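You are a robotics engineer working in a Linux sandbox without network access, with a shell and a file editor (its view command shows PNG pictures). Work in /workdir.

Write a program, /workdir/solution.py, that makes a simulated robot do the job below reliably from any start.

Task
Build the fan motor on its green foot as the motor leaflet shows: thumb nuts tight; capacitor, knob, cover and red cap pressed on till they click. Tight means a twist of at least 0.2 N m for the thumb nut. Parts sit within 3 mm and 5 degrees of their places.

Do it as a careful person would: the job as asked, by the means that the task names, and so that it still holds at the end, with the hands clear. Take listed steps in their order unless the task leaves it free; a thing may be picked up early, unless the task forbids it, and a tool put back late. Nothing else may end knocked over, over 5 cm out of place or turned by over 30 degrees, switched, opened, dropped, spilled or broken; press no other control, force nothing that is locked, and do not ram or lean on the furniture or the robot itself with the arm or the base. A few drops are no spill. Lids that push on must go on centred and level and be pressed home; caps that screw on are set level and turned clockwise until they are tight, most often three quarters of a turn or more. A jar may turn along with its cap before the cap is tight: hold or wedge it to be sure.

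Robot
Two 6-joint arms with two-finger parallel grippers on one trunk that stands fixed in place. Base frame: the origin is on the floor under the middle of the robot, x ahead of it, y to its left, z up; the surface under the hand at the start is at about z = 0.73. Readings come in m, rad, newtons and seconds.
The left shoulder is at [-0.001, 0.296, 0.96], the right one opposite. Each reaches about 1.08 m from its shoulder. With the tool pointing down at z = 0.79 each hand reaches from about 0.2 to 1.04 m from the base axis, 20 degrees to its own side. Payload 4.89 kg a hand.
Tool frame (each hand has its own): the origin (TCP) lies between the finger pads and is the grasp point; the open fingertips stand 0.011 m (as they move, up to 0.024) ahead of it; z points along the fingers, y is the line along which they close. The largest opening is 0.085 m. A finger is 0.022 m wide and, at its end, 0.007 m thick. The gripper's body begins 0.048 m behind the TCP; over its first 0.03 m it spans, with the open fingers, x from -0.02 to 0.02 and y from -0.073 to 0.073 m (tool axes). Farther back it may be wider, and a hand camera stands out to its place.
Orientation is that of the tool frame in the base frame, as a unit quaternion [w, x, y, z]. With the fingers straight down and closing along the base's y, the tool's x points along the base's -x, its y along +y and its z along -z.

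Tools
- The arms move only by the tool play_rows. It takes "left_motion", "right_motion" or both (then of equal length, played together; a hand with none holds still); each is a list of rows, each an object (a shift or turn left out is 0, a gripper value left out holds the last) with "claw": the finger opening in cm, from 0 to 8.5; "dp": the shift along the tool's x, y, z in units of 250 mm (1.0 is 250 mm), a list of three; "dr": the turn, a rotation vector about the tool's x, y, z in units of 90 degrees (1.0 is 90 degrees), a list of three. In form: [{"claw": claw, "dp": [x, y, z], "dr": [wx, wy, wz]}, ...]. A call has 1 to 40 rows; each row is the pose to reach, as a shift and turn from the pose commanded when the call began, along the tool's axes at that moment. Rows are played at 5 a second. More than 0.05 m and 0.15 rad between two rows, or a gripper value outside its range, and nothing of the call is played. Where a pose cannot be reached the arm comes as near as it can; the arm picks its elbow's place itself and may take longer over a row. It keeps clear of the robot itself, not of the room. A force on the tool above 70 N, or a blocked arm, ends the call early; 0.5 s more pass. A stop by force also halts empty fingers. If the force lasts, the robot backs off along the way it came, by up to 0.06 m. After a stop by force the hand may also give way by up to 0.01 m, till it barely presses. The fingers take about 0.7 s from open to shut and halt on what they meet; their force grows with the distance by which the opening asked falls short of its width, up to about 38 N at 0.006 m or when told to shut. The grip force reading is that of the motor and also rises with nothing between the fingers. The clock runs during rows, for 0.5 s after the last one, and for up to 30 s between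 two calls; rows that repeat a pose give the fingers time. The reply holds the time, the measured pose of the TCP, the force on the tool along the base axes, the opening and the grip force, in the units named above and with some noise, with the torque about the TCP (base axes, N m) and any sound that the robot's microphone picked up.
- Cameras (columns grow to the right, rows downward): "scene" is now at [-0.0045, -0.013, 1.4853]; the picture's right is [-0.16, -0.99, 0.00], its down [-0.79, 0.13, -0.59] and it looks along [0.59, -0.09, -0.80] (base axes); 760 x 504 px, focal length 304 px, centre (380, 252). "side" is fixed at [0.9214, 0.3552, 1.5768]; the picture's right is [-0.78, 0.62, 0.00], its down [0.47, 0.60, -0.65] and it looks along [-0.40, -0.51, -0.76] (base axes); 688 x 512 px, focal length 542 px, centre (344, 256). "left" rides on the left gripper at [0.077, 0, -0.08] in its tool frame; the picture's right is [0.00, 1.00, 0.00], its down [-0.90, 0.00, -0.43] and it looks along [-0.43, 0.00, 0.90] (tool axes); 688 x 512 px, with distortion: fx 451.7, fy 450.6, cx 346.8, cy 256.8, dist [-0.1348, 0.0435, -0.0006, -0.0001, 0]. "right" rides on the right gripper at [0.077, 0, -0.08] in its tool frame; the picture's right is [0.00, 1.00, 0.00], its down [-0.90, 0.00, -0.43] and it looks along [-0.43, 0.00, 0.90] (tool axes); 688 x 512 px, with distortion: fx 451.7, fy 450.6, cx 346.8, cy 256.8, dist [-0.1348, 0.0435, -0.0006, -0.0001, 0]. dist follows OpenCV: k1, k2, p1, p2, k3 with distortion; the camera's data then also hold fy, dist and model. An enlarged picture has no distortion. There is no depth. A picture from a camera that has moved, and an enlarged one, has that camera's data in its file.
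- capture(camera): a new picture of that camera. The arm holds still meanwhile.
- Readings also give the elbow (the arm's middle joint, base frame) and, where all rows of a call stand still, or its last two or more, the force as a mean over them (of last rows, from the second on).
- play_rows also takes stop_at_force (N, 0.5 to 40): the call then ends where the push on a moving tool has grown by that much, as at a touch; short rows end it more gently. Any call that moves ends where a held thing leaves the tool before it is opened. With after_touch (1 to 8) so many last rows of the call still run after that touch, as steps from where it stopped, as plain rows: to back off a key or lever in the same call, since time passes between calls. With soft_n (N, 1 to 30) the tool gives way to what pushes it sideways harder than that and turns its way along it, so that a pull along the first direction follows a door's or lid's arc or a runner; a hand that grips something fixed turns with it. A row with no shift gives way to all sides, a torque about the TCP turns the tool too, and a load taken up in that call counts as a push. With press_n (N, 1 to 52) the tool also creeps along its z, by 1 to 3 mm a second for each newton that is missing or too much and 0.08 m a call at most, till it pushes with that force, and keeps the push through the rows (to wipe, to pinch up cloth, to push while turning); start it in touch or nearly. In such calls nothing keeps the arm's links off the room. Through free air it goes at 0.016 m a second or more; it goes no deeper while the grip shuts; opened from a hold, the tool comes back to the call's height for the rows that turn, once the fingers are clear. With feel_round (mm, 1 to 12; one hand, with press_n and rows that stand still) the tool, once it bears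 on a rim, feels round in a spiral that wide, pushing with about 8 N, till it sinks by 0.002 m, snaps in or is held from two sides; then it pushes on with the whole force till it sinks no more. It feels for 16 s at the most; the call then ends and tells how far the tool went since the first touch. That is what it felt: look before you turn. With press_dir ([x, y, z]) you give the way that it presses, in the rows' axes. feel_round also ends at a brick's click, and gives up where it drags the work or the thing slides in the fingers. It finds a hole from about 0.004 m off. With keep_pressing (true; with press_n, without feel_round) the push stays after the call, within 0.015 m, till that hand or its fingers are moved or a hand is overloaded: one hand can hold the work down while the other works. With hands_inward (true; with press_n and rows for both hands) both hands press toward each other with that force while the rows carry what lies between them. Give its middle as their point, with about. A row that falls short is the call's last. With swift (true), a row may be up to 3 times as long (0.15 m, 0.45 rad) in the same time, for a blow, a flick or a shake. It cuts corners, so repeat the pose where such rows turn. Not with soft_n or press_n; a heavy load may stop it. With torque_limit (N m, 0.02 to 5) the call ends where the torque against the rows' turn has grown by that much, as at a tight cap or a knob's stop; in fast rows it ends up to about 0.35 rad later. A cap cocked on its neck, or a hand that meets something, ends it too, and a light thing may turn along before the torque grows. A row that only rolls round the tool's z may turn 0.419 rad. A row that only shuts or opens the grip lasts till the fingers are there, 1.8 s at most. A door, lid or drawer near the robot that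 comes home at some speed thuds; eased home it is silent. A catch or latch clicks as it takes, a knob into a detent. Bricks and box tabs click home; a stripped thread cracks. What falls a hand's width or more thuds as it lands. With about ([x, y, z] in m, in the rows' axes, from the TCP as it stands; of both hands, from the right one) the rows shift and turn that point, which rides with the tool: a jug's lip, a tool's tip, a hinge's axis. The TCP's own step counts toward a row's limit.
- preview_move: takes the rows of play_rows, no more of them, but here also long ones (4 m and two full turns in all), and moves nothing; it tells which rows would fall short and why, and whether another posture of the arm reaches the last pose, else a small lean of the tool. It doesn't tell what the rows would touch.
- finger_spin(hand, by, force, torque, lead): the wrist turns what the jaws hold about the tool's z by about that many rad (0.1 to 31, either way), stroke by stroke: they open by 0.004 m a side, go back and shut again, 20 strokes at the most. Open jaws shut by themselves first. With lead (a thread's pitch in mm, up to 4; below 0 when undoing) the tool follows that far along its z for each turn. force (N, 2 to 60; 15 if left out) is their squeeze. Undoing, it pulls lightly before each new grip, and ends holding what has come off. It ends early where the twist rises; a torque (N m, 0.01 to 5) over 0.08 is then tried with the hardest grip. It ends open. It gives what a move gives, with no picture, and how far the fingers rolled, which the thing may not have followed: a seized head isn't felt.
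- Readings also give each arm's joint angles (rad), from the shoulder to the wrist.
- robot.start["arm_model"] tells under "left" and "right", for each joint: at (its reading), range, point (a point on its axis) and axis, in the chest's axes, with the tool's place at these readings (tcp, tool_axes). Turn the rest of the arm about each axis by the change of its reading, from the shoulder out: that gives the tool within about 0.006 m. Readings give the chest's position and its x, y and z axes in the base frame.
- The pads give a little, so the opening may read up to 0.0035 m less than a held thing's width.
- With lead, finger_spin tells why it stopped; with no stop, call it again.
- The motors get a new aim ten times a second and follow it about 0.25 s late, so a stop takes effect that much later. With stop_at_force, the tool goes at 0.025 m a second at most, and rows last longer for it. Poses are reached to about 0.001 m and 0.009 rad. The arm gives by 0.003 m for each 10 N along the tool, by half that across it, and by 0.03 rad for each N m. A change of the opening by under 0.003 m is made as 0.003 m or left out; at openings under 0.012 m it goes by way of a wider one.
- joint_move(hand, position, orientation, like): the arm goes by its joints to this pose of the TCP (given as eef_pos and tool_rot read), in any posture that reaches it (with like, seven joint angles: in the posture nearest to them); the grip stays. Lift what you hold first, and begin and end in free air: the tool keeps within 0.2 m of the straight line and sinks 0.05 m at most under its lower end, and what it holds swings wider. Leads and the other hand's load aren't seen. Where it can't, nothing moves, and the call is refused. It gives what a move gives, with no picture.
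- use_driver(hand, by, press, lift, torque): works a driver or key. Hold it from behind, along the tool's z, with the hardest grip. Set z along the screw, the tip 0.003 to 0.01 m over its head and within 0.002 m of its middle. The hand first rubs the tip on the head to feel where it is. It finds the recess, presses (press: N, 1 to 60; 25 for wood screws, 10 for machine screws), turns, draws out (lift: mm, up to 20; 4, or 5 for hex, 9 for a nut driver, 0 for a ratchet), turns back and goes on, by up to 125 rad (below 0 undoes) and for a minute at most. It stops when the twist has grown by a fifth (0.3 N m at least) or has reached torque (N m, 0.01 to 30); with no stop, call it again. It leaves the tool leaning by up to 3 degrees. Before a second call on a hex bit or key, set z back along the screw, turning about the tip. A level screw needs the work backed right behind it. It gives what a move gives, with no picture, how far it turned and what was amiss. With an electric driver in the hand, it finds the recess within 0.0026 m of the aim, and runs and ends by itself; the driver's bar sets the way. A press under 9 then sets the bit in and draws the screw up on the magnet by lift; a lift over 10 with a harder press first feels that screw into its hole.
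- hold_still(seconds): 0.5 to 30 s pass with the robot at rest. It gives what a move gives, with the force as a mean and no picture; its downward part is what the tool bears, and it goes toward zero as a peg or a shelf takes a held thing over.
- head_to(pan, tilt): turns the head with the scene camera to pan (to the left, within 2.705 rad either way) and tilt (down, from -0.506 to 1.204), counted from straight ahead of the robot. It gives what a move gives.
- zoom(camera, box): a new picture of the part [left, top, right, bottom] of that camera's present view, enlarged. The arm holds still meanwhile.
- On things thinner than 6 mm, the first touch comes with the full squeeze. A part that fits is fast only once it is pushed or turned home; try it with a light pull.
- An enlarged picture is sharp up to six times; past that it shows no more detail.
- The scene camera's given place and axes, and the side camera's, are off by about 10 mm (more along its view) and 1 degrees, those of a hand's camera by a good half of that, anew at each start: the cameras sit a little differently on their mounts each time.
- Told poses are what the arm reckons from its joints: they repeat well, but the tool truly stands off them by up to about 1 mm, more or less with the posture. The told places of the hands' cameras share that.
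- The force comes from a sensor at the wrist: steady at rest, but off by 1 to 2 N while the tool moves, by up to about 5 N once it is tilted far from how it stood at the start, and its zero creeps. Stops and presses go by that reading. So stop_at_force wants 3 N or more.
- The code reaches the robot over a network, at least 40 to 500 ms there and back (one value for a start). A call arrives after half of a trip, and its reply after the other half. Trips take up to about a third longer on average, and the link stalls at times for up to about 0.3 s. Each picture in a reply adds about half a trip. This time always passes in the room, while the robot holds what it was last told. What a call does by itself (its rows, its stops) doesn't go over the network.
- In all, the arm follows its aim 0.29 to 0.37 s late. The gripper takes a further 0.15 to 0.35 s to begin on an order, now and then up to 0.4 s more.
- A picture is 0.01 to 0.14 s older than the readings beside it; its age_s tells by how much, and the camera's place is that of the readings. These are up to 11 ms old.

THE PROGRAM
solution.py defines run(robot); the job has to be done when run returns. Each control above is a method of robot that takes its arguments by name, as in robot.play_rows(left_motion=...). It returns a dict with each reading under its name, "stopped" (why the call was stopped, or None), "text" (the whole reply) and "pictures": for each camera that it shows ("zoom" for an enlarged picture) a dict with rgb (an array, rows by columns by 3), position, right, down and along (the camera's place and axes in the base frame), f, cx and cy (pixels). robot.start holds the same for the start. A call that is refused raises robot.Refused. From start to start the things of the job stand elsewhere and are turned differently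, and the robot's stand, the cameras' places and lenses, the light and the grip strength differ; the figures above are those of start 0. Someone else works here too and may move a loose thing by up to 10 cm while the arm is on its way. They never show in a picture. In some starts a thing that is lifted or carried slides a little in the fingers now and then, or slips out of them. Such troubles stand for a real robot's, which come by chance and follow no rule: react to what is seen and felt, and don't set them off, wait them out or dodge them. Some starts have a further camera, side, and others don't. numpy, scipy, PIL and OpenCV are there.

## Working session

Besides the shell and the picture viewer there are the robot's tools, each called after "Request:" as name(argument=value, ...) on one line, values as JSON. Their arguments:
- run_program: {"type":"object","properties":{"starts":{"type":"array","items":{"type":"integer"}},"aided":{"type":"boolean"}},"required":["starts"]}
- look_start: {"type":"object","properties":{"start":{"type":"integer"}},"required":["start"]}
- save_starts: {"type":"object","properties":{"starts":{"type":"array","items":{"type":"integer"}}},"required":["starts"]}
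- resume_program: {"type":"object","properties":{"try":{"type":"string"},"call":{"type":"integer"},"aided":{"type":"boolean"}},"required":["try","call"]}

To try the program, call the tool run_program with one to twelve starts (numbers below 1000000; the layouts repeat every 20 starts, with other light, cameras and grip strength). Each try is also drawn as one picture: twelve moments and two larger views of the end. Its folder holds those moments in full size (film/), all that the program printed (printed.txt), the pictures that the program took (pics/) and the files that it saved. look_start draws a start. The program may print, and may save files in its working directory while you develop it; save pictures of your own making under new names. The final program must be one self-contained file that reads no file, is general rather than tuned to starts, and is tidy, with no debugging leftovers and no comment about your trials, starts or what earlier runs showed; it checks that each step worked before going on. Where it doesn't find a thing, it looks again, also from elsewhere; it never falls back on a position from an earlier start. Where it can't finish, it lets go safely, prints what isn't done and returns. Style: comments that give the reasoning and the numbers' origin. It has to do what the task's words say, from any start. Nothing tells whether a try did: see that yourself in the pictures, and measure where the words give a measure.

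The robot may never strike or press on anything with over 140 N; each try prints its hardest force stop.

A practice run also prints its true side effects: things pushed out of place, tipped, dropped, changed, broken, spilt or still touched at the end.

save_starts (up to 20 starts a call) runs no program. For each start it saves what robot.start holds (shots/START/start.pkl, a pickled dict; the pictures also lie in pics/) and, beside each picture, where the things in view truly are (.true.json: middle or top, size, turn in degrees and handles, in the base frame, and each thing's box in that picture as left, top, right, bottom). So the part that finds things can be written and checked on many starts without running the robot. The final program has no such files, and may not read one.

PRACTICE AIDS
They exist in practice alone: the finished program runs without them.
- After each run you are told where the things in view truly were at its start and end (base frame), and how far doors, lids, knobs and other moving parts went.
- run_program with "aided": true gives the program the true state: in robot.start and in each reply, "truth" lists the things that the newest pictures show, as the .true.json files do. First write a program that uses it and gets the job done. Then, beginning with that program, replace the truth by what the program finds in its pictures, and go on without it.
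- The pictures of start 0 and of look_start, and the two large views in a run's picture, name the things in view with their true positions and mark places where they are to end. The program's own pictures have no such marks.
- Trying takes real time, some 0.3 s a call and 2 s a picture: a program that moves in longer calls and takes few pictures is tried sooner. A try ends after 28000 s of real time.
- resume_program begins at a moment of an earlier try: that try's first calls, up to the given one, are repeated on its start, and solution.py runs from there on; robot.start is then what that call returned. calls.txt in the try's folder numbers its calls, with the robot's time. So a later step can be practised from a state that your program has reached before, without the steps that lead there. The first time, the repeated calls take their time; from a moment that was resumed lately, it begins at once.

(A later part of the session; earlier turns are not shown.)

```bash
cd /workdir && dev/lg 21.7 "== state 0" 45; echo; dev/lg 21.8 "== state 4" 40
```

```text
== state 0 after call 100 t=204.0 real 661 cpu 131 234 143
PLAN build black end shield right lean -0 width 40.9 cost 0.00 tip 3.0 crowd 0.00 0.00
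    take [357.26  45.66 755.68] lean [-0.  0.] yaw 51.5 
    put [509.79  -9.32 781.28] lean [-0.  0.] yaw 0.1
hover: merit 1.12 colour 0.95 flip [468, 267] moved [0.85 0.07 0.1 ] [358.11  45.73 730.1 ] lean [ 0.16 -0.09] yaw 51.5
at grasp: err [ 0.4  -0.2   0.38]
SETBACK the black end shield is not in the fingers
dump 4 round
examine black end shield 4 [509.98  -9.61 756.96] [(306, 0.26, '[524.29 -20.86 764.86]', 8), (138, 0.22, '[524.29 -20.88 764.85]', 8), (73, 0.14, '[524.29 -20.89 764.82]', 8)]
dump 5 round
dump 6 round
examine black end shield 4 [523.53 -21.75 764.74] [(416, 0.29, '[524.14 -20.82 764.89]', 8), (193, 0.2, '[524.13 -20.82 764.92]', 8), (129, 0.15, '[524.13 -20.86 764.88]', 8)]
dump 7 survey
stock: missing ['black end shield', 'bearing', 'knob'] 
    fan 1.06 [701.62 177.09 730.  ] lean [-0.  0.] yaw 58.2 
    rotor 0.99 [626.11  57.3  742.79] lean [-0.  0.] yaw -0.0 
    stator 0.98 [345.56 225.96 730.  ] lean [-0.  0.] yaw 6.8 
    silver end shield 0.96 [458.58 181.93 730.  ] lean [-0.  0.] yaw 2.0 
    thumb nut 1.04 [ 330.31 -255.15  730.  ] lean [-0.  0.] yaw 0.0 
    sleeve 1.04 [ 698.57 -438.02  730.  ] lean [-0.  0.] yaw 0.0 
    capacitor 1.02 [678.11 -59.66 742.55] lean [ 20.06 -87.74] yaw 12.9 
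    thumb nut 1.02 [ 506.04 -334.65  740.37] lean [-0.  0.] yaw -0.0 
    thumb nut 1.01 [ 456.94 -352.68  740.64] lean [-0.  0.] yaw -0.0 
    cover 1.00 [ 338.32 -326.96  729.6 ] lean [-0.  0.] yaw 137.2 
    bearing 0.99 [ 344.5  -154.27  730.  ] lean [-0.  0.] yaw -0.0 
    terminal block 0.98 [316.81 -76.32 729.82] lean [-0.  0.] yaw 17.7 
    red cap 0.97 [ 663.6  -172.59  730.  ] lean [-0.  0.] yaw -0.0 
    collar 0.97 [ 470.32 -454.35  730.  ] lean [-0.  0.] yaw -0.0 
    thumb nut 0.97 [ 412.83 -151.55  730.  ] lean [-0.  0.] yaw 0.0
dump 8 round
examine black end shield 4 [ 662.15 -535.18  771.81] [(-76, 0.03, '[ 630.53 -533.82  794.39]', 115), (-77, 0.02, '[ 635.74 -543.75  808.24]', 114), (-99, 0.02, '[ 631.53 -550.
dump 9 round
examine black end shield 4 [523.95 -20.55 765.53] [(341, 0.25, '[524.18 -20.66 764.92]', 8), (147, 0.18, '[524.18 -20.68 764.92]', 8), (145, 0.16, '[524.17 -20.68 764.93]', 8)
dump 10 round
examine black end shield 4 [ 662.69 -568.93  769.91] [(-68, 0.03, '[ 629.13 -595.46  842.18]', 90), (-72, 0.04, '[ 640.25 -549.9   818.32]', 111), (-83, 0.06, '[ 637.06 -545.6
dump 11 round
examine black end shield 4 [ 718.13 -145.91  774.83] [(-13, 0.07, '[ 736.23 -127.2   774.5 ]', 111), (-34, 0.07, '[ 741.68 -157.25  791.18]', 111), (-37, 0.06, '[ 742.67 -135.
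dump 12 round
examine bearing 4 [ 591.41 -188.43  744.13] [(553, 1.05, '[ 591.44 -187.97  743.95]', 38), (550, 1.04, '[ 591.44 -187.98  743.93]', 38), (548, 1.04, '[ 591.45 -187.96  743.98]
dump 13 round
examine knob 4 [ 358.63 -389.94  742.29] [(165, 0.88, '[ 356.77 -389.56  742.88]', 83), (163, 0.9, '[ 356.95 -389.8   742.36]', 84), (162, 0.89, '[ 356.76 -389.76  742.34]', 8
SETBACK no black end shield was found
dump 14 survey
stock: missing ['black end shield', 'bearing', 'knob'] 
    fan 1.05 [701.9  177.19 730.  ] lean [-0.  0.] yaw 58.2 

== state 4 after call 176 t=348.9 real 849 cpu 151 239 152
PLAN build sleeve right lean -0 width 19.6 cost 0.15 tip 5.5 crowd 0.00 0.28
    take [194.72  43.81 760.03] lean [-0.  0.] yaw 0.0 
    put [409.77  89.73 834.57] lean [-0. -0.] yaw 75.0
hover: merit 0.02 colour 0.11 flip [-12] moved [-0.02 -0.27 -0.  ] [194.69  43.55 730.  ] lean [0. 0.] yaw 0.0
dump 3 round
examine sleeve 4 [194.72  43.81 735.25] [(254, 1.1, '[195.02  43.94 734.78]', 0), (253, 1.1, '[195.01  43.93 734.8 ]', 0), (253, 1.1, '[195.01  43.93 734.78]', 0)]
SETBACK the sleeve was not as it had been seen
PLAN build sleeve right lean -0 width 19.6 cost 0.15 tip 5.5 crowd 0.00 0.28
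    take [195.02  43.94 760.03] lean [-0.  0.] yaw 1.5 
    put [409.77  89.73 834.57] lean [-0. -0.] yaw 75.0
hover: merit 0.02 colour 0.11 flip [-10] moved [ 0.15 -0.44 -0.  ] [195.16  43.5  730.  ] lean [0. 0.] yaw -163.5
dump 4 round
examine sleeve 4 [195.02  43.94 735.25] [(243, 1.08, '[195.01  43.99 734.85]', 0), (241, 1.08, '[195.    43.97 734.87]', 0), (241, 1.07, '[194.98  43.97 734.88]', 0)]
SETBACK the sleeve was not as it had been seen
PLAN build sleeve right lean -0 width 19.6 cost 0.15 tip 5.5 crowd 0.00 0.28
    take [195.01  43.99 760.03] lean [-0.  0.] yaw 0.0 
    put [409.77  89.73 834.57] lean [-0. -0.] yaw 75.0
hover: merit 0.04 colour 0.14 flip [-9] moved [ 0.05 -0.56 -0.  ] [195.06  43.42 730.  ] lean [0. 0.] yaw 0.0
dump 5 round
examine sleeve 4 [195.01  43.99 735.25] [(238, 1.07, '[195.06  43.93 734.82]', 0), (236, 1.06, '[195.08  43.89 734.86]', 0), (236, 1.06, '[195.07  43.92 734.8 ]', 0)]
SETBACK the sleeve was not as it had been seen
PLAN build sleeve right lean -0 width 19.6 cost 0.15 tip 5.5 crowd 0.00 0.28
    take [195.06  43.93 760.03] lean [-0.  0.] yaw 2.6 
    put [409.77  89.73 834.57] lean [-0. -0.] yaw 75.0
hover: merit 0.03 colour 0.12 flip [-9] moved [-0.33 -0.33 -0.  ] [194.73  43.6  730.  ] lean [0. 0.] yaw 32.6
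dump 6 round
examine sleeve 4 [195.06  43.93 735.25] [(252, 1.1, '[194.97  43.93 734.72]', 0), (251, 1.1, '[194.97  43.94 734.71]', 0), (250, 1.1, '[194.97  43.93 734.71]', 0)]
SETBACK the sleeve was not as it had been seen
PLAN build sleeve right lean -0 width 19.6 cost 0.15 tip 5.5 crowd 0.00 0.28
    take [194.97  43.93 760.03] lean [-0.  0.] yaw 2.6 
    put [409.77  89.73 834.57] lean [-0. -0.] yaw 75.0
hover: merit 0.02 colour 0.11 flip [-11] moved [-0.05 -0.21 -0.  ] [194.92  43.71 730.  ] lean [-0.  0.] yaw 32.6
dump 7 round
examine sleeve 4 [194.97  43.93 735.25] [(248, 1.08, '[194.89  43.75 734.62]', 0), (244, 1.07, '[194.93  43.75 734.66]', 0), (242, 1.06, '[194.9   43.75 734.64]', 0)]
SETBACK the sleeve was not as it had been seen
```

View /workdir/runs/021_start7/film.png

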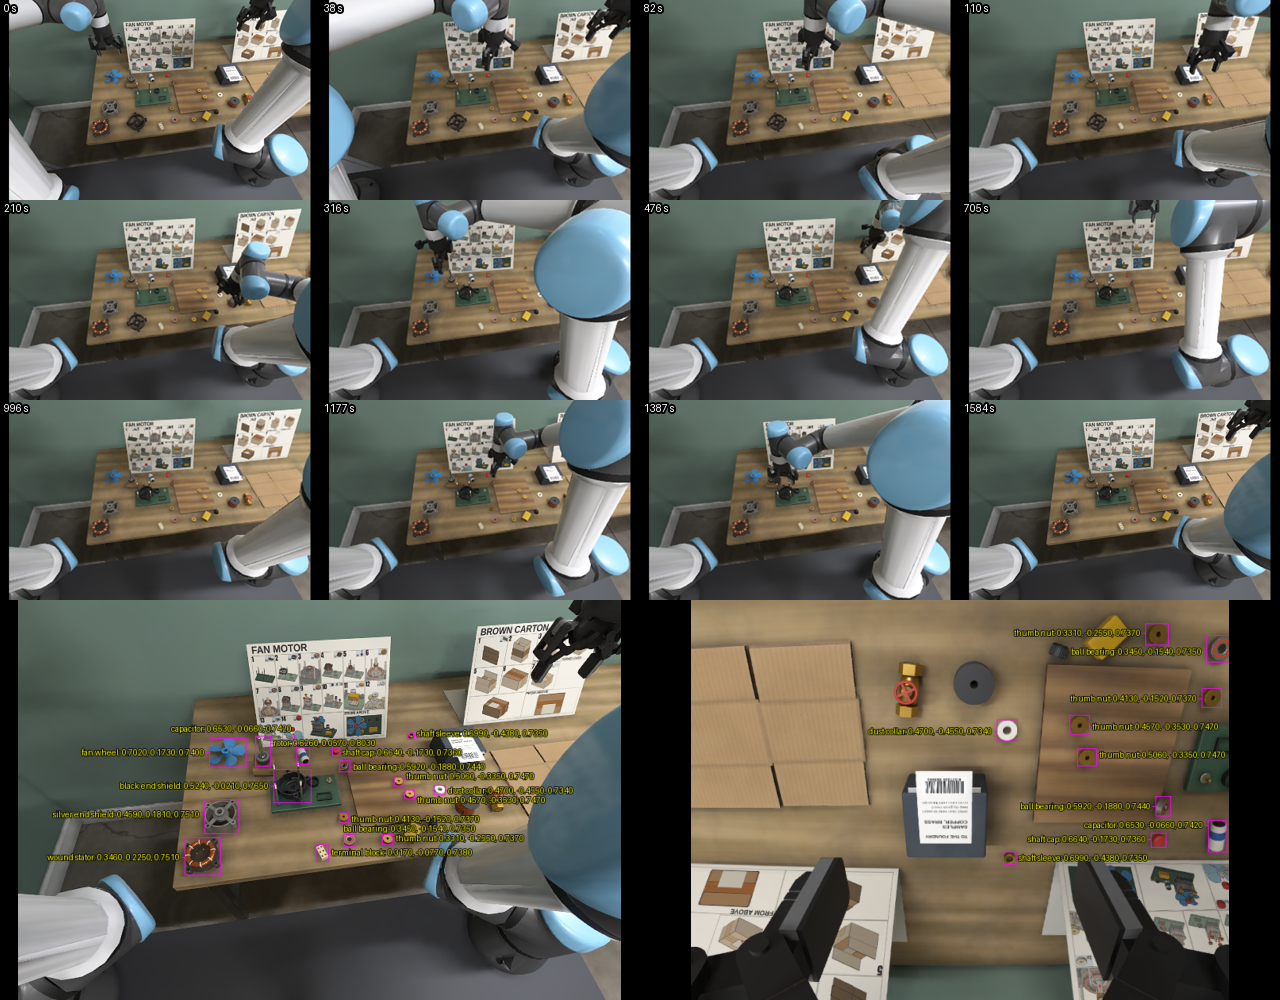

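```bash
cd /workdir && cat dev/dv.py; ls runs/021_start7/dbg | head -12; ls runs/021_start8/dbg | grep -n sleeve | head -3; cat src/40_vision.py
```

```text
import sys,glob,cv2,numpy as np,os
# dv.py [run] a b c-d ... : contact sheet of dbg pictures
args=sys.argv[1:]
run=sorted(glob.glob('/workdir/runs/*'))[-1]
if args and args[0].startswith('r') and args[0][1].isdigit():
    a,_,b=args[0][1:].partition('.');run=glob.glob('/workdir/runs/%03d_start%s'%(int(a),b or '*'))[0];args=args[1:]
fs=sorted(glob.glob(run+'/dbg/*'))
if not args: print(' '.join(os.path.basename(f)[:-4] for f in fs));sys.exit()
sel=[]
for a in args:
    if a[0].isdigit():
        lo,_,hi=a.partition('-');sel+=[f for f in fs if int(lo)<=int(os.path.basename(f)[:3])<=int(hi or lo)]
    elif a[0]=='-': sel+=fs[int(a):]
    else: sel+=[f for f in fs if a in os.path.basename(f)]
cols=2 if len(sel)<=4 else 3 if len(sel)<=9 else 4
size={2:(688,512),3:(500,372),4:(380,283)}[cols]
ims=[cv2.resize(cv2.imread(f),size,interpolation=cv2.INTER_AREA) for f in sel]
while len(ims)%cols: ims.append(ims[0]*0)
cv2.imwrite('/workdir/pics/t.png',np.vstack([np.hstack(ims[i:i+cols]) for i in range(0,len(ims),cols)]))
001_examine_bearing_0.99.jpg
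002_examine_bearing_0.99.jpg
003_examine_bearing_0.99.jpg
004_examine_bearing_0.99.jpg
005_examine_knob_0.86.jpg
006_examine_knob_0.86.jpg
007_examine_knob_0.86.jpg
008_examine_knob_0.86.jpg
009_hover_black_end_shield_1.12.jpg
010_examine_black_end_shield_0.26.jpg
011_examine_black_end_shield_0.26.jpg
012_examine_black_end_shield_0.26.jpg
23:023_hover_sleeve_0.02.jpg
24:024_examine_sleeve_1.10.jpg
25:025_examine_sleeve_1.10.jpg


# ---------------------------------------------------------------------------------------------
# Pictures, and fitting shapes to them
# ---------------------------------------------------------------------------------------------

class View:
    """An undistorted picture, its camera's frame (right, down, along) and what stands in the way."""

    def __init__(self, rgb, camera, f, centre, blockers=(), arm=None):
        self.rgb, self.camera, self.f, self.centre = rgb, camera, f, np.array(centre, float)
        self.blockers, self.arm = list(blockers), arm
        self.size = vec(rgb.shape[1], rgb.shape[0])
        self._slopes, self._clear = {}, {}

    def crop(self, at, radius):
        """The part of the view round a ball, or None if the ball's middle is out of view."""
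        pixel, depth = self.project(at)
        if depth < 30 or not self.inside(pixel):
            return None
        half = 1.3 * radius * self.f / depth + 8
        (left, top), (right, bottom) = np.maximum(pixel - half, 0).astype(int), (pixel + half).astype(int)
        part = View(self.rgb[top:bottom, left:right], self.camera, self.f, self.centre - (left, top),
                    self.blockers, self.arm)
        part.clear = self.clear
        return part

    def project(self, points):
        """Pixels and depths of points."""
        local = self.camera.inv()(points)
        depth = np.maximum(local[..., 2], 1)
        return local[..., :2] / depth[..., None] * self.f + self.centre, depth

    def ray(self, pixel):
        return self.camera.R @ vec(*(np.asarray(pixel) - self.centre) / self.f, 1)

    def locate(self, pixel, z):
        ray = self.ray(pixel)
        return self.camera.p + ray * (z - self.camera.p[2]) / ray[2]

    def inside(self, pixels, margin=3):
        return np.all((pixels > margin) & (pixels < self.size - 1 - margin), -1)

    def free(self):
        """1 where the picture shows the room, 0 where it shows the fingers."""
        mask = np.ones(self.rgb.shape[:2], np.float32)
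        corners = vec(*itertools.product((-1, 1), repeat=3))
        for shape, pose in self.blockers:
            for frame, half in shape.boxes:
                pixels = np.clip(self.project(pose(frame(corners * (half + 2))))[0], -9999, 9999)
                cv2.fillConvexPoly(mask, cv2.convexHull(pixels.astype(np.int32)), 0)
        return mask

    def gradients(self, level):
        """Colour slopes, across and down, of the picture halved level times."""
        image = self.rgb.astype(np.float32)
        for _ in range(level):
            image = cv2.pyrDown(image)
        image = cv2.GaussianBlur(image, (0, 0), .8 if level == 0 else .5)
        return [cv2.Sobel(image, cv2.CV_32F, *d, scale=1 / 8) for d in ((1, 0), (0, 1))]

    def clear(self, level):
        """The slope of an edge that just stands clear of the picture's grain."""
        if level not in self._clear:
            gx, gy = (g[::3, ::3] for g in self.gradients(level))
            self._clear[level] = np.float32(1.5 + 2 * np.median(np.sqrt(np.sum(gx ** 2 + gy ** 2, 2))))
        return self._clear[level]

    def slopes(self, level):
        """In 256ths of the clear slope; whole numbers take half the memory."""
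        if level not in self._slopes:
            self._slopes[level] = [np.int16(g * (256 / self.clear(level))) for g in self.gradients(level)]
        return self._slopes[level]

    def shed(self):
        self._slopes.clear()

    def edges(self, shape, pose, blockers=(), every=1):
        """The visible edge points of a shape: places, pixels, normals in the picture, depths, weights."""
        eye = pose.inv()(self.camera.p)
        points, tangents, weights = shape.outline(eye, every)
        keep = ~shape.hides(points, eye, .3)
        points, tangents, weights = pose(points[keep]), tangents[keep] @ pose.R.T, weights[keep]
        pixels, depth = self.project(points)
        step = self.project(points + .1 * tangents)[0] - pixels
        # An edge that runs toward the camera shows only part of its length.
        weights = weights * np.minimum(np.linalg.norm(step, axis=1) * depth / self.f / .1, 1)
        keep = self.inside(pixels) & (depth > 20)
        for other, where in [*self.blockers, *blockers]:
            if where is not pose:
                back = where.inv()
                keep[keep] = ~other.hides(back(points[keep]), back(self.camera.p), -.2)
        normals = unit(step[:, ::-1] * [1, -1])
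        return points[keep], pixels[keep], normals[keep], depth[keep], weights[keep]

    def response(self, level, pixels, normals):
        """At pixels (n, k, 2): the colour slope across edges, and how much it looks like such an edge."""
        at = (pixels / 2 ** level).astype(np.float32)
        gx, gy = (cv2.remap(g, at, None, cv2.INTER_LINEAR) / np.float32(256) for g in self.slopes(level))
        nx, ny = normals.astype(np.float32).T[:, :, None, None]
        across = np.einsum('nkc,nkc->nk', *[gx * nx + gy * ny] * 2)
        total = np.einsum('nkc,nkc->nk', gx, gx) + np.einsum('nkc,nkc->nk', gy, gy) + 1e-6
        return np.sqrt(across), across / (across + 1) * (across / total) ** 4

    def match(self, shape, pose, reach, blockers=(), every=1):
        """Looks up to reach mm to both sides of each edge point for the edge in the picture.

        Gives the points, the directions in space in which they should move, how far, the
        weights of the points and the quality of what was found (0 to 1).
        """
        points, pixels, normals, depth, weights = self.edges(shape, pose, blockers, every)
        if len(points) < 4:
            return None
        span = max(reach * self.f / np.median(depth), 2.)
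        level = int(np.clip(math.log2(span / 3.5), 0, 4))
        offsets = np.linspace(-1.15, 1.15, 21) * span
        slope, quality = self.response(level, pixels[:, None] + offsets[:, None] * normals[:, None], normals)
        peak = (slope[:, 1:-1] >= slope[:, :-2]) & (slope[:, 1:-1] > slope[:, 2:])
        merit = peak * (quality * slope ** .4 * np.exp(-1.5 * (offsets / span) ** 2))[:, 1:-1]
        row, best = np.arange(len(points)), merit.argmax(1) + 1
        left, middle, right = slope[row, best - 1], slope[row, best], slope[row, best + 1]
        between = np.clip((left - right) / 2 / np.minimum(left - 2 * middle + right, -1e-6), -.5, .5)
        miss = (offsets[best] + between * (offsets[1] - offsets[0])) * depth / self.f
        slant = np.sum(normals * (pixels - self.centre), 1) / self.f
        directions = np.column_stack([normals, -slant]) @ self.camera.R.T
        return points, directions, miss, weights, quality[row, best] * peak[row, best - 1]


def stiffness(shift, turn, frame=None):
    """The weight of a belief about a pose, from its spreads along and about the frame's axes."""
    R = np.eye(3) if frame is None else frame
    weight = np.zeros((6, 6))
    for block, spread in ((slice(0, 3), shift), (slice(3, 6), turn)):
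        weight[block, block] = R @ np.diag(np.ones(3) / np.square(spread)) @ R.T
    return weight


# Edges stand about 0.15 mm off the model (facets, light on roundings), alike over some 8 mm.
EDGE_WEIGHT = 1 / (8 * .15 ** 2)


def robust_solve(J, miss, weight, reach, prior, pull):
    """Least squares for J @ step = miss that ignores stray edges; prior ties step to pull."""
    step = np.zeros(J.shape[1])
    for width in (1., .6, .4, .3):
        w = weight / (1 + ((miss - J @ step) / max(width * reach, .15)) ** 2) ** 2
        # A coarse stage knows less than a fine one.
        w = w * EDGE_WEIGHT / max(1., reach) ** 2
        step = np.linalg.solve((J.T * w) @ J + prior, (J.T * w) @ miss + prior @ pull)
    return step


def fit(shape, pose, views, prior, reaches, blockers=(), anchor=None, pivot=(0, 0, 0), every=1):
    """Moves the pose till the shape's edges lie on those of the views.

    prior (see stiffness) ties the shape's point pivot and its axes to the pose anchor.
    """
    anchor = anchor or pose
    for reach in reaches:
        found = [m for m in (v.match(shape, pose, reach, blockers, every) for v in views) if m]
        if not found:
            break
        points, directions, miss, weights, quality = (np.concatenate(c) for c in zip(*found))
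        centre = pose(pivot)
        J = np.hstack([directions, np.cross(points - centre, directions)])
        pull = np.concatenate([anchor(pivot) - centre, rotvec(anchor.R @ pose.R.T)])
        step = robust_solve(J, miss, weights * quality, reach, prior, pull)
        pose = pose.turned(step[3:], centre).shifted(step[:3])
    return pose


def tally(shape, pose, views, blockers, reach):
    """How many mm of the shape's edges the views show where the pose puts them, and how many they should."""
    shown, length = 0., 0.
    for view in views:
        found = view.match(shape, pose, reach, blockers)
        if found:
            _, _, miss, weights, quality = found
            tolerance = max(.7 * reach, 1.2 * norm(pose.p - view.camera.p) / view.f)
            shown += np.sum(weights * quality * np.exp(-(miss / tolerance) ** 2))
            length += np.sum(weights)
    return shown, length


def support(shape, pose, views, blockers=(), reach=.6):
    """The share of the shape's visible edges that the views show; a few mm of edge would match anything."""
    shown, length = tally(shape, pose, views, blockers, reach)
    return shown / (length + 10)
```

```bash
cd /workdir && cat src/55_relief.py src/60_bench.py
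```

```text
# ---------------------------------------------------------------------------------------------
# Maps of the table, made from many pictures
# ---------------------------------------------------------------------------------------------

class Grid:
    """Square cells over a part of the table; maps on it are indexed [y, x]."""

    def __init__(self, low, high, cell):
        self.low, self.cell = np.array(low[:2], float), cell
        self.size = tuple(int(n) for n in np.ceil((np.array(high[:2]) - self.low) / cell) + 1)

    def places(self, x, y, z):
        return np.column_stack([self.low + self.cell * np.column_stack([x, y]), z + 0. * np.ravel(x)])

    def homography(self, view, z):
        """From cells on the level z to the view's pixels."""
        lens = np.array([[view.f, 0, view.centre[0]], [0, view.f, view.centre[1]], [0, 0, 1]])
        return lens @ view.camera.R.T @ np.column_stack([X * self.cell, Y * self.cell, vec(*self.low, z) - view.camera.p])

    def warp(self, image, homography):
        return cv2.warpPerspective(image, homography, self.size, flags=cv2.INTER_LINEAR | cv2.WARP_INVERSE_MAP)


def find_foot(views):
    """The place of the green plate's middle and its turn, which may be off by half a turn; or None."""
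    grid = Grid((150, -500), (1000, 500), 4.)
    green, seen = 0., 1e-3
    for view in views:
        r, g, b = cv2.split(cv2.GaussianBlur(view.rgb.astype(np.float32), (0, 0), 1.))
        # The table's wood is redder than green under any light; the fan is bluer.
        homography, free = grid.homography(view, TABLE + PLATE), view.free()
        green = green + grid.warp(free * ((g > 1.08 * r + 2) & (g > b)), homography)
        seen = seen + grid.warp(free, homography)
    best = 0.45, None
    offsets = np.stack(np.meshgrid(*[np.arange(-36, 37) * grid.cell] * 2), -1)
    for yaw in turns(72)[:36] - PI / 2:
        beyond = np.max(abs(offsets @ rot(Z * yaw)[:2, :2]) - [55, 100], -1)
        plate, rim = beyond < 0, (beyond > 4) & (beyond < 24)
        # A green wall is as green outside the plate's outline as inside it.
        score = cv2.filter2D(green / seen, -1, plate / plate.sum() - 1.5 * rim / rim.sum())
        y, x = np.unravel_index(score.argmax(), score.shape)
        if score[y, x] > best[0]:
            best = score[y, x], upright(grid.places(x, y, TABLE)[0], yaw)
    return best[1]


def shades(rgb):
    """Brightness and two hues on a log scale, on which an edge is as strong in shadow as in light."""
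    return np.log(rgb.astype(np.float32) + 12) @ np.float32([[.33, .7, .35], [.34, -.7, .35], [.33, 0, -.7]])


def colours_at(view, points):
    pixels = view.project(points)[0]
    u, v = np.round(pixels[view.inside(pixels)]).astype(int).T
    return shades(view.rgb[v, u])


def colour_of(kind, pose, views):
    """A part's shades less the wood's, from the darker half of the views: glare only ever brightens."""
    skin, colours = kind.skin[::1 + len(kind.skin) // 200], []
    for view in views:
        seen = colours_at(view, pose(skin[~kind.shape.hides(skin, pose.inv()(view.camera.p), .3)]))
        if len(seen) > 10:
            colours.append(seen.mean(0) - view.arm.wood)
    return np.mean(sorted(colours, key=lambda c: c[0])[:(len(colours) + 1) // 2], 0) if colours else vec(9, 9, 9)


def likeness(seen, due):
    """Near 1 where two colours are alike, near 0 where they aren't. Glare may take half of a hue away."""
    grey = vec(0, -.06, -.14)
    seen, due = seen - grey, due - grey
    due[1:] *= np.clip(seen[1:] @ due[1:] / (due[1:] @ due[1:] + 1e-6), .5, 1.1)
    off = (seen - due) / (vec(.4, .06, .09) + vec(0, .2, .2) * abs(due))
    return 1 / (1 + (off @ off) ** 2 / 6)


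def colour_match(kind, pose, views):
    return likeness(colour_of(kind, pose, views), kind.colour)


def merit_of(kind, pose, views, blockers, reach=1.):
    """About 1 where the views show the part at this pose, under 0.5 where they don't."""
    return support(kind.shape, pose, views, blockers, reach) / kind.shows * colour_match(kind, pose, views)


def evidence(kind, pose, views, blockers):
    """Weighs poses of a part against each other: missing edges count against one, as a quarter match by chance."""
    shown, length = tally(kind.shape, pose, views, blockers, .8)
    return shown - .25 * length


def standing(kind, shift, rise, turn, tilt=.005):
    """The belief that a part stands level, and is round or turned by about that much."""
    return stiffness((shift, shift, rise), (tilt, tilt, turn if kind.period else 1e-4))


def settle(kind, pose, views, blockers, reaches=(4, 3, 2, 1.5, 1, 1, .7)):
    """(merit, pose) of the best fit near a pose. A tilt must fit clearly better than none to be believed."""
    starts = [(pose, stiffness(4., .25), .9)]
    if pose.tilt > .5 and not kind.plain:
        starts.append((pose @ kind.flip, stiffness(4., .25), .9))
    if pose.tilt < .5:
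        starts.append((pose.turned(shortest_turn(pose.axis, Z), pose(kind.middle)), standing(kind, 5., 1.5, .2), 1.))
    found = []
    for start, prior, odds in starts:
        fitted = fit(kind.shape, start, views, prior, reaches, blockers, pivot=kind.middle, every=2)
        found.append((odds * evidence(kind, fitted, views, blockers), fitted))
    pose = max(found, key=first)[1]
    return merit_of(kind, pose, views, blockers), pose


def attitudes(kind, odd, step):
    """Rotations for a search, step mm apart at the part's rim: those that it mostly has, or all the others."""
    def fine(angle, apart):
        return np.linspace(0, angle, max(1, round(angle * kind.radius / apart)), endpoint=False)

    if not odd:
        lying = [rot(Z * a) @ rot(Y * PI / 2) for a in fine(2 * PI, step)] if kind in (CAPACITOR, ROTOR) else []
        return [rot(Z * a) for a in fine(kind.period, step)] + lying
    step *= 1.4 if kind.radius < 35 else 1.8 if kind is ROTOR else 4.
    tilts = np.append(fine(PI / 2, step)[1:], PI / 2)
    tilts = tilts if kind.plain else np.concatenate([tilts, PI - tilts[:-1]])
    return [rot(Z * a) @ rot(Y * PI) for a in fine(kind.period, step) if not kind.plain] + [
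        rot(Z * a) @ rot(Y * tilt) @ rot(Z * spin) for tilt in tilts for spin in fine(kind.period, 1.5 * step)
        for a in fine(2 * PI, step / math.sin(tilt) ** .5)]


class Survey:
    """What a set of views shows over a part of the table, level by level.

    An edge that lies on a level falls on the same cells of it in all views. agreement tells how
    alike the views' colour slopes are in each cell; lines, on the fine levels, how much each
    cell looks like an edge that faces each of four directions, 22.5 degrees apart.
    """

    def __init__(self, views, low, high, top=0., step=2.):
        """The levels lie step apart within the box from low to high, and farther apart from there up to top."""
        self.views, self.step, self.grid = views, step, Grid(low, high, step)
        self.fine = np.arange(max(low[2], TABLE) - 3 * step, high[2], step)
        self.levels = np.append(self.fine, np.arange(self.fine[-1] + 3.5, top, 3.5))
        shape = self.grid.size[::-1]
        self.agreement = np.zeros((len(self.levels), *shape), np.uint8)
        self.lines = np.zeros((4, len(self.fine), *shape), np.int8)
        sources = []
        for view in views:
            pixel = view.f * self.step / (view.camera.p[2] - TABLE)
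            image = shades(cv2.GaussianBlur(view.rgb, (0, 0), .4 * pixel)) * 64 + (-150, 128, 128)
            sources.append((view, np.uint8(np.clip(image, 0, 255)),
                            cv2.erode(view.free().astype(np.uint8), np.ones((9, 9)), borderValue=0)))
        for k, z in enumerate(self.levels):
            slopes, (own, count, cos, sin) = np.zeros((6, *shape), np.float32), np.zeros((4, *shape), np.float32)
            for view, image, free in sources:
                homography = self.grid.homography(view, z)
                seen = self.grid.warp(free, homography)
                x, y, w, h = cv2.boundingRect(seen)
                if min(w, h) < 3 or z > view.camera.p[2] - 60:
                    continue
                box = np.s_[..., y:y + h, x:x + w]
                flat = cv2.warpPerspective(image, homography @ [[1, 0, x], [0, 1, y], [0, 0, 1]], (w, h), None,
                                           cv2.INTER_LINEAR | cv2.WARP_INVERSE_MAP, cv2.BORDER_REPLICATE)
                g = np.array([cv2.Sobel(c, cv2.CV_32F, *d) for d in ((1, 0), (0, 1)) for c in cv2.split(flat)])
                # A step of 7 % in brightness counts half; the wood's grain is fainter.
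                g *= seen[box] / np.sqrt(np.einsum('cyx,cyx->yx', g, g) + np.float32(18 ** 2))
                xx, yy = np.einsum('cyx,cyx->yx', g[:3], g[:3]), np.einsum('cyx,cyx->yx', g[3:], g[3:])
                slopes[box] += g
                own[box] += xx + yy
                count[box] += seen[box]
                if k < len(self.fine):
                    cos[box] += xx - yy
                    sin[box] += 2 * np.einsum('cyx,cyx->yx', g[:3], g[3:])
            pairs = (np.einsum('cyx,cyx->yx', slopes, slopes) - own) / (count * (count - 1) + 3)
            self.agreement[k] = np.clip(255 * cv2.GaussianBlur(pairs, (0, 0), 1.), 0, 255)
            if k < len(self.fine):
                self.lines[:, k] = [100 * (cos * math.cos(a) + sin * math.sin(a)) / (count + .7) for a in turns(8)[:4]]

    def relief(self):
        """Points on the edges of all that stands on the table."""
        found = []
        for view in self.views:
            image = shades(cv2.GaussianBlur(view.rgb, (0, 0), 1.))
            gx, gy = (np.int16(cv2.Sobel(image, cv2.CV_32F, *d) * 125) for d in ((1, 0), (0, 1)))
            v, u = np.nonzero(cv2.Canny(gx, gy, 12, 25, L2gradient=True) * view.free())
            rays = np.column_stack([(np.column_stack([u, v]) - view.centre) / view.f, 1 + 0 * u])[::2] @ view.camera.R.T
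            rays = rays[rays[:, 2] < -.3]
            rays = rays / rays[:, 2:]
            scores = np.zeros((len(self.levels), len(rays)), np.float32)
            for k, z in enumerate(self.levels):
                cells = (view.camera.p + rays * (z - view.camera.p[2]))[:, :2] - self.grid.low
                scores[k] = cv2.remap(self.agreement[k], np.float32(cells[None] / self.step), None, cv2.INTER_LINEAR)[0]
            # Each edge pixel takes the level on which the views agree best, if no other comes near.
            z, best = self.levels[scores.argmax(0)], scores.max(0)
            rival = np.where(abs(self.levels[:, None] - z) > 14, scores, 0).max(0)
            keep = (best > 65) & (rival < .8 * best)
            found.append(view.camera.p + rays[keep] * (z[keep] - view.camera.p[2])[:, None])
        # A point counts where three views have one.
        votes = 0
        points = np.vstack(found)
        for own in found:
            votes = votes + (cKDTree(own).query(points, distance_upper_bound=4.)[0] < 4)
        return points[(votes >= 3) & (points[:, 2] > TABLE + 5)]

    def places_like(self, kind, rotations, rests):
        """Poses whose edges the maps show, the best first: each place's best rotation and each rotation's best place.

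        rests is the range of levels, counted from the lowest, on which the part's underside may lie.
        """
        margin = math.ceil(kind.radius / self.step) + 1
        height, width = np.array(self.lines.shape[2:]) - 2 * margin
        best, which, lift = np.zeros((3, height, width), np.int16)
        poses, found = [], set()
        for R in rotations:
            pose = Pose(R=R).shifted(-R @ kind.middle)
            pose = pose.shifted(-Z * kind.bottom(pose))
            eye = pose.inv()(Z * 1e4)
            points, tangents, weights = kind.shape.outline(eye)
            tangents = tangents @ R.T
            length = np.cumsum(weights * ~kind.shape.hides(points, eye, .3) * np.hypot(*tangents.T[:2]))
            chosen = np.searchsorted(length, (np.arange(64) + .5) / 64 * length[-1])
            cells = np.round(pose(points[chosen]) / self.step).astype(int) + (margin, margin, 3)
            facing = np.round(np.arctan2(tangents[chosen, 0], -tangents[chosen, 1]) * 8 / PI).astype(int) % 8
            score = np.zeros((len(rests), height, width), np.int16)
            for (x, y, z), k in zip(cells, facing):
                layers = self.lines[k % 4, z + rests.start:z + rests.stop:rests.step, y:y + height, x:x + width]
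                (np.add if k < 4 else np.subtract)(score[:len(layers)], layers, out=score[:len(layers)])
            z, y, x = np.unravel_index(score.argmax(), score.shape)
            found.add((score[z, y, x], len(poses), z, y, x))
            for z, layer in enumerate(score):
                better = layer > best
                best[better], which[better], lift[better] = layer[better], len(poses), z
            poses.append(pose)
        for y, x in np.argwhere((best == cv2.dilate(best, np.ones((9, 9)))) & (best > 0)):
            found.add((best[y, x], which[y, x], lift[y, x], y, x))
        return [poses[i].shifted(self.grid.places(x + margin, y + margin, self.fine[3] + rests[z] * self.step)[0])
                for _, i, z, y, x in sorted(found, reverse=True)[:1500]]

    def views_of(self, at, radius):
        """The nearest views of a ball, cut down to it."""
        crops = (view.crop(at, radius) for view in sorted(self.views, key=lambda view: norm(view.camera.p - at)))
        return list(itertools.islice(filter(None, crops), 6))

    def hints(self, kind, rotations, rests, bench, each):
        """Poses worth a fit, with their views: free on the bench, of the right colour, and unlike each other.

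        each is how many attitudes are given for one place.
        """
        given = []
        for pose in self.places_like(kind, rotations, rests):
            middle = pose(kind.middle)
            near = [other for at, other in given if norm(at - middle) < min(.6 * kind.radius, 12)]
            if len(near) < each and all(kind.turn_between(pose, other) > .4 for other in near):
                given.append((middle, pose))
                views = [] if bench.taken(kind, pose, .35) else self.views_of(middle, kind.radius + 8)
                if views and colour_match(kind, pose, views) > .15:
                    yield pose, views

    def candidates(self, kind, odd, bench, count):
        """(merit, pose) of the likeliest places of a kind; the best first."""
        # The board is 10 mm high; in odd attitudes a part may lie on anything.
        rests = range(0, len(self.fine) - 15, 2) if odd else range(0, 6, 5)
        hints = self.hints(kind, attitudes(kind, odd, 2.5 * self.step), rests, bench, 1 + odd)
        found = [settle(kind, pose, views, bench.blockers(pose(kind.middle)))
                 for pose, views in itertools.islice(hints, count)]
        return sorted(found, key=first, reverse=True)

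    def suspects(self, kind, bench):
        """Places worth a closer look for a part in any attitude, the likeliest first."""
        found, places, scale = [], [], vec(.4, .06, .09)
        for merit, pose in self.candidates(kind, False, bench, 8) + self.candidates(kind, True, bench, 50):
            at = pose(kind.middle)
            # Shadows and the board's edges make shapes of bare wood.
            colour = colour_of(kind, pose, self.views_of(at, kind.radius + 8))
            to_wood, to_part = norm(colour / scale), norm((colour - kind.colour) / scale)
            if merit > .25 and kind.bottom(pose) > TABLE - 6 and not bench.taken(kind, pose):
                found.append((merit * to_wood / (to_wood + to_part), at))
        for _, at in sorted(found, key=first, reverse=True):
            if all(norm(at - other) > 6 + .5 * kind.radius for other in places):
                places.append(at)
        self.found = sorted(found, key=first, reverse=True)  # DEV
        return places

    def best_fit(self, kind, bench):
        """(merit, pose) of the place and attitude that account for most edges; the fits race in two rounds."""
        blockers, poses = bench.blockers(vec(*self.grid.low, TABLE), reach=250.), []
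        for odd, count in ((False, 10), (True, 50)):
            hints = self.hints(kind, attitudes(kind, odd, 2.5 * self.step), range(len(self.fine)), bench, count - 8)
            poses += [pose for pose, _ in itertools.islice(hints, count)]

        def weight(pose):
            if kind.bottom(pose) < TABLE - 2.5 or bench.taken(kind, pose):
                return -math.inf
            return evidence(kind, pose, self.views, blockers) * colour_match(kind, pose, self.views)

        poses = [fit(kind.shape, pose, self.views, stiffness(4., .25), (3, 2, 2, 1.5, 1), blockers, pivot=kind.middle,
                     every=2) for pose in poses]
        found = [settle(kind, pose, self.views, blockers, (2, 1.5, 1, .7, .5, .5))
                 for pose in sorted(poses, key=weight, reverse=True)[:6]]
        self.found = [(weight(pose), merit, pose) for merit, pose in found]  # DEV
        return max((fitted for fitted in found if weight(fitted[1]) > 0), key=lambda fitted: weight(fitted[1]),
                   default=(0., None))
# ---------------------------------------------------------------------------------------------
# What is where on the bench
# ---------------------------------------------------------------------------------------------

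def spread_evenly(points, spacing):
    """One point of each cube of that size."""
    return points[np.unique(np.floor(points / spacing).astype(int) @ [1, 10 ** 4, 10 ** 8], return_index=True)[1]]


def at_rest(kind, pose):
    """A measured pose, made exactly level, flat or on the table where it is so within its error."""
    if kind.plain and pose.axis[2] < 0:
        pose = pose @ kind.flip
    for axis, error in ((Z, .05), (-Z, .05), (unit(pose.axis * [1, 1, 0] + 1e-9), .15)):
        if angle_between(pose.axis, axis) < error:
            pose = pose.turned(shortest_turn(pose.axis, axis), pose(kind.middle))
    if not kind.period and abs(pose.axis[2]) < .999:
        # A round part that leans is given a level y, along which the fingers can shut.
        pose = pose.spun(math.atan2(pose.R[2, 1], pose.R[2, 0]))
    height = kind.bottom(pose) - TABLE
    return pose.shifted(-Z * height * (height < 2.5))


class Thing:
    def __init__(self, kind, pose):
        self.kind, self.pose, self.built = kind, pose, False
        # Whether close pictures have shown how it lies, the tool's orientations that have failed on it,
        # and the tool's poses at which something was in the fingers' way.
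        self.examined, self.failures, self.snags = False, [], []

    @property
    def middle(self):
        return self.pose(self.kind.middle)


class Bench:
    """The foot, the parts, and points on whatever else stands on the table."""

    def __init__(self):
        self.foot, self.things, self.clutter = None, [], np.zeros((0, 3))
        # Where parts have been seen, and where parts have been set down.
        self.sites, self.used = [], []

    def blockers(self, near, without=None, reach=110.):
        """The shapes that may hide something at a point."""
        return [(FOOT, self.foot)] * (without is not FOOT and norm(self.foot.p - near) < 160 + reach) + [
            (thing.kind.shape, thing.pose) for thing in self.things
            if thing is not without and norm(thing.middle - near) < thing.kind.radius + reach]

    def taken(self, kind, pose, share=.15):
        """Whether more than that share of a part there would be inside the foot or another part."""
        core, inside = pose(kind.core), False
        for shape, where in self.blockers(pose(kind.middle), reach=kind.radius):
            inside = inside | (shape.distances(where.inv()(core)) < 0)
        return np.mean(inside) > share

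    def loose(self, kind):
        return [thing for thing in self.things if thing.kind is kind and not thing.built]

    def add(self, kind, pose):
        """Enters a part, and takes the points that it accounts for out of the clutter."""
        thing = Thing(kind, pose)
        self.things.append(thing)
        self.sites.append(thing.middle)
        self.forget(pose(kind.skin))
        return thing

    def forget(self, skin):
        """Takes the clutter away from over and round a thing: its edges lend their height to the table beside it."""
        middle = skin.mean(0)
        footprint = np.vstack([middle + (skin - middle) * share for share in (1, .6, .25)])
        near = cKDTree(footprint[:, :2]).query(self.clutter[:, :2], distance_upper_bound=9.)[0] < 9
        self.clutter = self.clutter[~near | (self.clutter[:, 2] > skin[:, 2].max() + 30)]

    def map_clutter(self, survey):
        """Replaces the clutter within a survey by what it shows there besides the known things."""
        low, high = survey.grid.low + 10, survey.grid.low + survey.step * vec(*survey.grid.size) - 10
        outside = np.any((self.clutter[:, :2] < low) | (self.clutter[:, :2] > high), 1)
        self.clutter = spread_evenly(np.vstack([self.clutter[outside], survey.relief()]), 2.5)
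        for skin in self.skins():
            self.forget(skin)
        self.drop_specks()

    def drop_specks(self):
        """Patches of under 30 points are chance matches; the smallest part gives more."""
        pairs = cKDTree(self.clutter).query_pairs(5., output_type='ndarray')
        links = coo_matrix((np.ones(len(pairs)), pairs.T), (len(self.clutter),) * 2)
        patch = connected_components(links, directed=False)[1]
        self.clutter = self.clutter[np.bincount(patch)[patch] >= 30]

    def identify(self, survey, wanted):
        """Enters those of the wanted parts that a survey shows beyond doubt, and gives the others."""
        wanted = list(wanted)
        # A small part's outline can be found within a large part, so the large ones come first.
        for large in (True, False):
            kinds = [kind for kind in dict.fromkeys(wanted) if (kind.radius > 35) == large]
            found = [(merit, kind, pose) for kind in kinds for merit, pose in survey.candidates(kind, False, self, 12)]
            for merit, kind, pose in sorted(found, key=first, reverse=True):
                if kind in wanted and merit > .75 and not self.taken(kind, pose):
                    self.add(kind, at_rest(kind, pose))
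                    self.things[-1].merit = merit  # DEV
                    wanted.remove(kind)
        self.drop_specks()
        return wanted

    def skins(self, without=None):
        foot = [self.foot(FOOT_SKIN)] if self.foot else []
        return foot + [thing.pose(thing.kind.skin) for thing in self.things if thing is not without]

    def cloud(self, without=None):
        return np.vstack([self.clutter, *self.skins(without)])

    def surroundings(self, near, floor, without):
        """Points that a hand at a point could touch: on known things, nearest first, and clutter above a floor."""
        cloud = np.vstack(self.skins(without))
        close = np.linalg.norm(cloud - near, axis=1) < 70
        known = np.vstack([spread_evenly(cloud[close], 2.), spread_evenly(cloud[~close], 6.)])
        return known[np.argsort(np.linalg.norm(known - near, axis=1))], self.clutter[self.clutter[:, 2] > floor]

    def ground(self, at):
        """The height of what a thing would land on if it fell from a point."""
        cloud = self.cloud()
        below = (np.linalg.norm((cloud - at)[:, :2], axis=1) < 8) & (cloud[:, 2] < at[2])
        return cloud[below, 2].max(initial=TABLE)

    def skyline(self):
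        """A function that tells how far points must be raised to pass over all that is within 20 mm of them."""
        def cells(points):
            return tuple(np.clip((points[:, :2] + [500, 1000]) / 5, 0, 399).astype(int).T)

        cloud, heights = self.cloud(), np.full((400, 400), TABLE, np.float32)
        np.maximum.at(heights, cells(cloud), cloud[:, 2])
        heights = cv2.dilate(heights, cv2.getStructuringElement(cv2.MORPH_ELLIPSE, (9, 9)))
        return lambda points: float(np.max(heights[cells(points)] - points[:, 2]))

    def free_spots(self, kind, without, count=5):
        """Empty places near the foot, among those where parts have stood: the table is known to be there."""
        spots = np.mgrid[300:850:10., -600:450:10.].reshape(2, -1).T
        spots = spots[Delaunay(np.array(self.sites)[:, :2]).find_simplex(spots) >= 0]
        taken = np.vstack([self.cloud(without), *self.used])
        gap = cKDTree(spread_evenly(taken * [1, 1, 0], 4.)[:, :2]).query(spots)[0]
        score = np.minimum(gap, kind.radius + 50) - .08 * np.linalg.norm(spots - self.foot.p[:2], axis=1)
        found = []
        for _ in range(count):
            found.append(vec(*spots[score.argmax()], TABLE))
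            score[np.linalg.norm(spots - found[-1][:2], axis=1) < 70] = -np.inf
        return found

    def assembly(self):
        back = self.foot.inv()
        return Assembly([(FOOT, Pose())] + [(thing.kind.shape, back @ thing.pose) for thing in self.things if thing.built])

    def move_foot(self, foot):
        for thing in self.things:
            if thing.built:
                thing.pose = foot @ self.foot.inv() @ thing.pose
        self.foot = foot


def calibrate(views, foot, mount, reaches):
    """Fits the foot's place and the error of a hand camera's mount to views from several sides.

    Each view may also shift a little by itself, as the arm stands off its told pose. The pads
    don't share in that, so they tie the camera to the real fingers.
    """
    start, shifts = foot, np.zeros((len(views), 3))
    # The foot stands level on the table; a mount is off by about 6 mm and 0.6 degrees.
    prior = np.diag(1 / np.square([30, 30, .5, 1e-4, 1e-4, .3] + [6] * 3 + [.012] * 3 + [.4] * shifts.size))
    for reach in reaches:
        rows, misses, weights = [], [], []
        for i, view in enumerate(views):
            targets = [(FOOT, foot, shifts[i])] + [(PADS, view.tool, 0)] * (reach <= 2 and view.opening > 84)
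            for shape, pose, shift in targets[::-1]:
                camera = view.camera = (view.told @ mount).shifted(shift)
                found = view.match(shape, pose, reach, every=1 + (reach > 2))
                if found:
                    points, directions, miss, weight, quality = found
                    J = np.zeros((len(points), len(prior)))
                    J[:, 6:12] = np.hstack([-directions @ camera.R, np.cross(camera.p - points, directions) @ camera.R])
                    if shape is FOOT:
                        J[:, :6] = np.hstack([directions, np.cross(points - foot.p, directions)])
                        J[:, 12 + 3 * i:15 + 3 * i] = -directions
                    rows.append(J)
                    misses.append(miss)
                    weights.append(weight * quality)
        pull = np.concatenate([vec(*start.p[:2], TABLE) - foot.p, rotvec(start.R @ foot.R.T),
                               -mount.p, -rotvec(mount.R), -shifts.ravel()])
        step = robust_solve(np.vstack(rows), np.concatenate(misses), np.concatenate(weights), reach, prior, pull)
        foot = foot.turned(step[3:6], foot.p).shifted(step[:3])
        mount = mount @ Pose(step[6:9], rot(step[9:12]))
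        shifts += step[12:].reshape(-1, 3)
    return foot, mount
```

```bash
cd /workdir && python dev/dv.py r21.7 9-13 && cp pics/t.png pics/t1.png && python dev/dv.py r21.8 23-26; cat dev/t20.py; cat dev/vtools.py | head -60
```

```text
# best_fit on dumped examine rounds:  t20.py RUN.START[:dump,dump] ...
import sys,re;sys.path.insert(0,'dev')
from vtools import *
G=load_src('1','2','3','4','5','6');globals().update(G)
np.set_printoptions(precision=1,suppress=True,linewidth=200)
def aim_of(V):
    A=0;b=0
    for v in V:
        d=unit(v.ray(v.size/2));M=np.eye(3)-np.outer(d,d);A=A+M;b=b+M@v.camera.p
    return np.linalg.solve(A,b)
def rounds(run):
    d='runs/%03d_start%s'%(int(run.split('.')[0]),run.split('.')[1]);state=None;n=None
    for l in open(d+'/log.txt'):
        if l.startswith('== state'): state=l.split()[2]
        m=re.match(r'dump (\d+) round',l)
        if m: n=int(m[1])
        m=re.match(r'examine ([a-z ]+) \d',l)
        if m: yield d,n,m[1],state
if __name__=='__main__':
  ims=[]
  for a in sys.argv[1:]:
    run,_,only=a.partition(':')
    for d,n,name,state in rounds(run):
        if only and str(n) not in only.split(','): continue
        V=dumped(G,f'{d}/views/{n}_round.pkl');k=kind_named(G,name);at=aim_of(V)
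        b=bench_of(G,f'{d}/state_{state or 0}.pkl')
        b.things=[t for t in b.things if not(t.kind is k and not t.built and norm(t.middle-at)<150)]
        t=time.time();reach=k.radius+16
        sv=Survey(V,at-reach,at+reach,step=float(np.clip(k.radius/15,1,2)))
        m,P=sv.best_fit(k,b)
        if P is None: print(run,n,name,at,'none');continue
        print(run,n,name,f'{m:.2f}',P(k.middle),round(math.degrees(P.tilt)),f'low {k.bottom(P)-730:.1f} {time.time()-t:.0f}s',' '.join(f'{e:.0f}/{mm:.2f}/{math.degrees(p.tilt):.0f}' for e,mm,p in sorted(sv.found,key=first,reverse=True)[:6]),flush=True)
        if only: ims+=[draw(v,[(k.shape,P)],b.blockers(at)) for v in V[:4]]
  if ims: sheet(ims,'t',4,(400,298))
import sys,pickle,glob,json,os,time
def load_src(*names):
    g={}
    for f in sorted(glob.glob('/workdir/src/*.py')):
        if not names or any(os.path.basename(f).startswith(n) for n in names):
            exec(compile(open(f).read(),f,'exec'),g)
    return g
def draw(view,items,blockers=(),scale=1):
    import cv2,numpy as np
    im=cv2.resize(view.rgb,None,fx=scale,fy=scale,interpolation=cv2.INTER_CUBIC) if scale!=1 else view.rgb.copy()
    cols=[(0,255,0),(255,0,255),(0,255,255),(255,0,0),(0,0,255)]
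    for k,(sh,po) in enumerate(items):
        _,px,_,_,w=view.edges(sh,po,blockers)
        for u,v in (px+.5)*scale-.5: cv2.circle(im,(int(round(u*8)),int(round(v*8))),7,cols[k%5],-1,cv2.LINE_AA,3)
    return im
def sheet(ims,name,cols=2,size=None):
    import cv2,numpy as np
    size=size or (ims[0].shape[1],ims[0].shape[0])
    ims=[cv2.resize(i,size,interpolation=cv2.INTER_AREA) for i in ims]
    while len(ims)%cols: ims.append(ims[0]*0)
    cv2.imwrite('/workdir/pics/'+name+'.png',np.vstack([np.hstack(ims[i:i+cols]) for i in range(0,len(ims),cols)])[...,::-1])
def load_views(g,path):
    out=[]
    for d in pickle.load(open(path,'rb')):
        tool=g['Pose'](*d['tool']);told=g['Pose'](*d['told'])
        v=g['View'](d['rgb'],told,d['f'],d['centre'],[(g['hand_shape'](round(d['opening']),False),tool)])
        v.told,v.tool,v.opening,v.side=told,tool,d['opening'],d['side'];out.append(v)
    return out
def survey_of(g,r):
    M=pickle.load(open('/workdir/dev/mounts2.pkl','rb'))
    if isinstance(r,int): r=[k for k in M if k.endswith('_start%d'%r)][-1]
    S=load_views(g,'/workdir/'+r+'/survey.pkl');P=g['Pose']
    mid=(M[r]['left'][0][0]+M[r]['right'][0][0])/2;mid[2]=730
    for v in S:
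        b=mid-M[r][v.side][0][0]
        v.camera=(v.told@P(*M[r][v.side][1])).shifted(b);v.blockers=[(v.blockers[0][0],v.tool.shifted(b))]
    import types,numpy as np
    foot=P(mid,M[r]['right'][0][1]);gx,gy=np.meshgrid(np.arange(-200,200,5.),np.arange(-450,250,5.));pts=foot(np.column_stack([gx.ravel(),gy.ravel(),0*gx.ravel()]))
    for side in('left','right'):
        V=[v for v in S if v.side==side];arm=types.SimpleNamespace(wood=np.median(np.vstack([g['colours_at'](v,pts) for v in V]),0))
        for v in V: v.arm=arm
    return S,foot
def topmap(pts,foot,scale=.8,low=(-280,-640),high=(420,360)):
    import cv2,numpy as np
    H,W=int((high[0]-low[0])*scale),int((high[1]-low[1])*scale)
    im=np.zeros((H,W,3),np.uint8);pts=pts[np.argsort(pts[:,2])]
    col=cv2.applyColorMap(np.uint8(np.clip(np.sqrt(np.maximum(pts[:,2:]-730,0)/280),0,1)*255),cv2.COLORMAP_TURBO)[:,0,::-1]
    r=((high[0]-(pts[:,0]-foot.p[0]))*scale).astype(int);c=((high[1]-(pts[:,1]-foot.p[1]))*scale).astype(int)
    ok=(r>=0)&(r<H-1)&(c>=0)&(c<W-1)
    for a,b in((0,0),(0,1),(1,0),(1,1)): im[r[ok]+a,c[ok]+b]=col[ok]
    return im
NAMES={'ball bearing':'bearing','wound stator':'stator','shaft sleeve':'sleeve','dust collar':'collar','fan wheel':'fan','shaft cap':'red cap'}
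def truth_of(s):
    import numpy as np
    out=[]
    for f in glob.glob(f'/workdir/shots/{s%20}/pics/*.true.json'):
        for t in json.load(open(f))['things']:
            n=NAMES.get(t['name'],t['name']);c=np.array(t['centre'])*1000
            if not any(n==m and np.linalg.norm(c-d)<5 for m,d,_ in out): out.append((n,c,t['tilt']))
    return out
```

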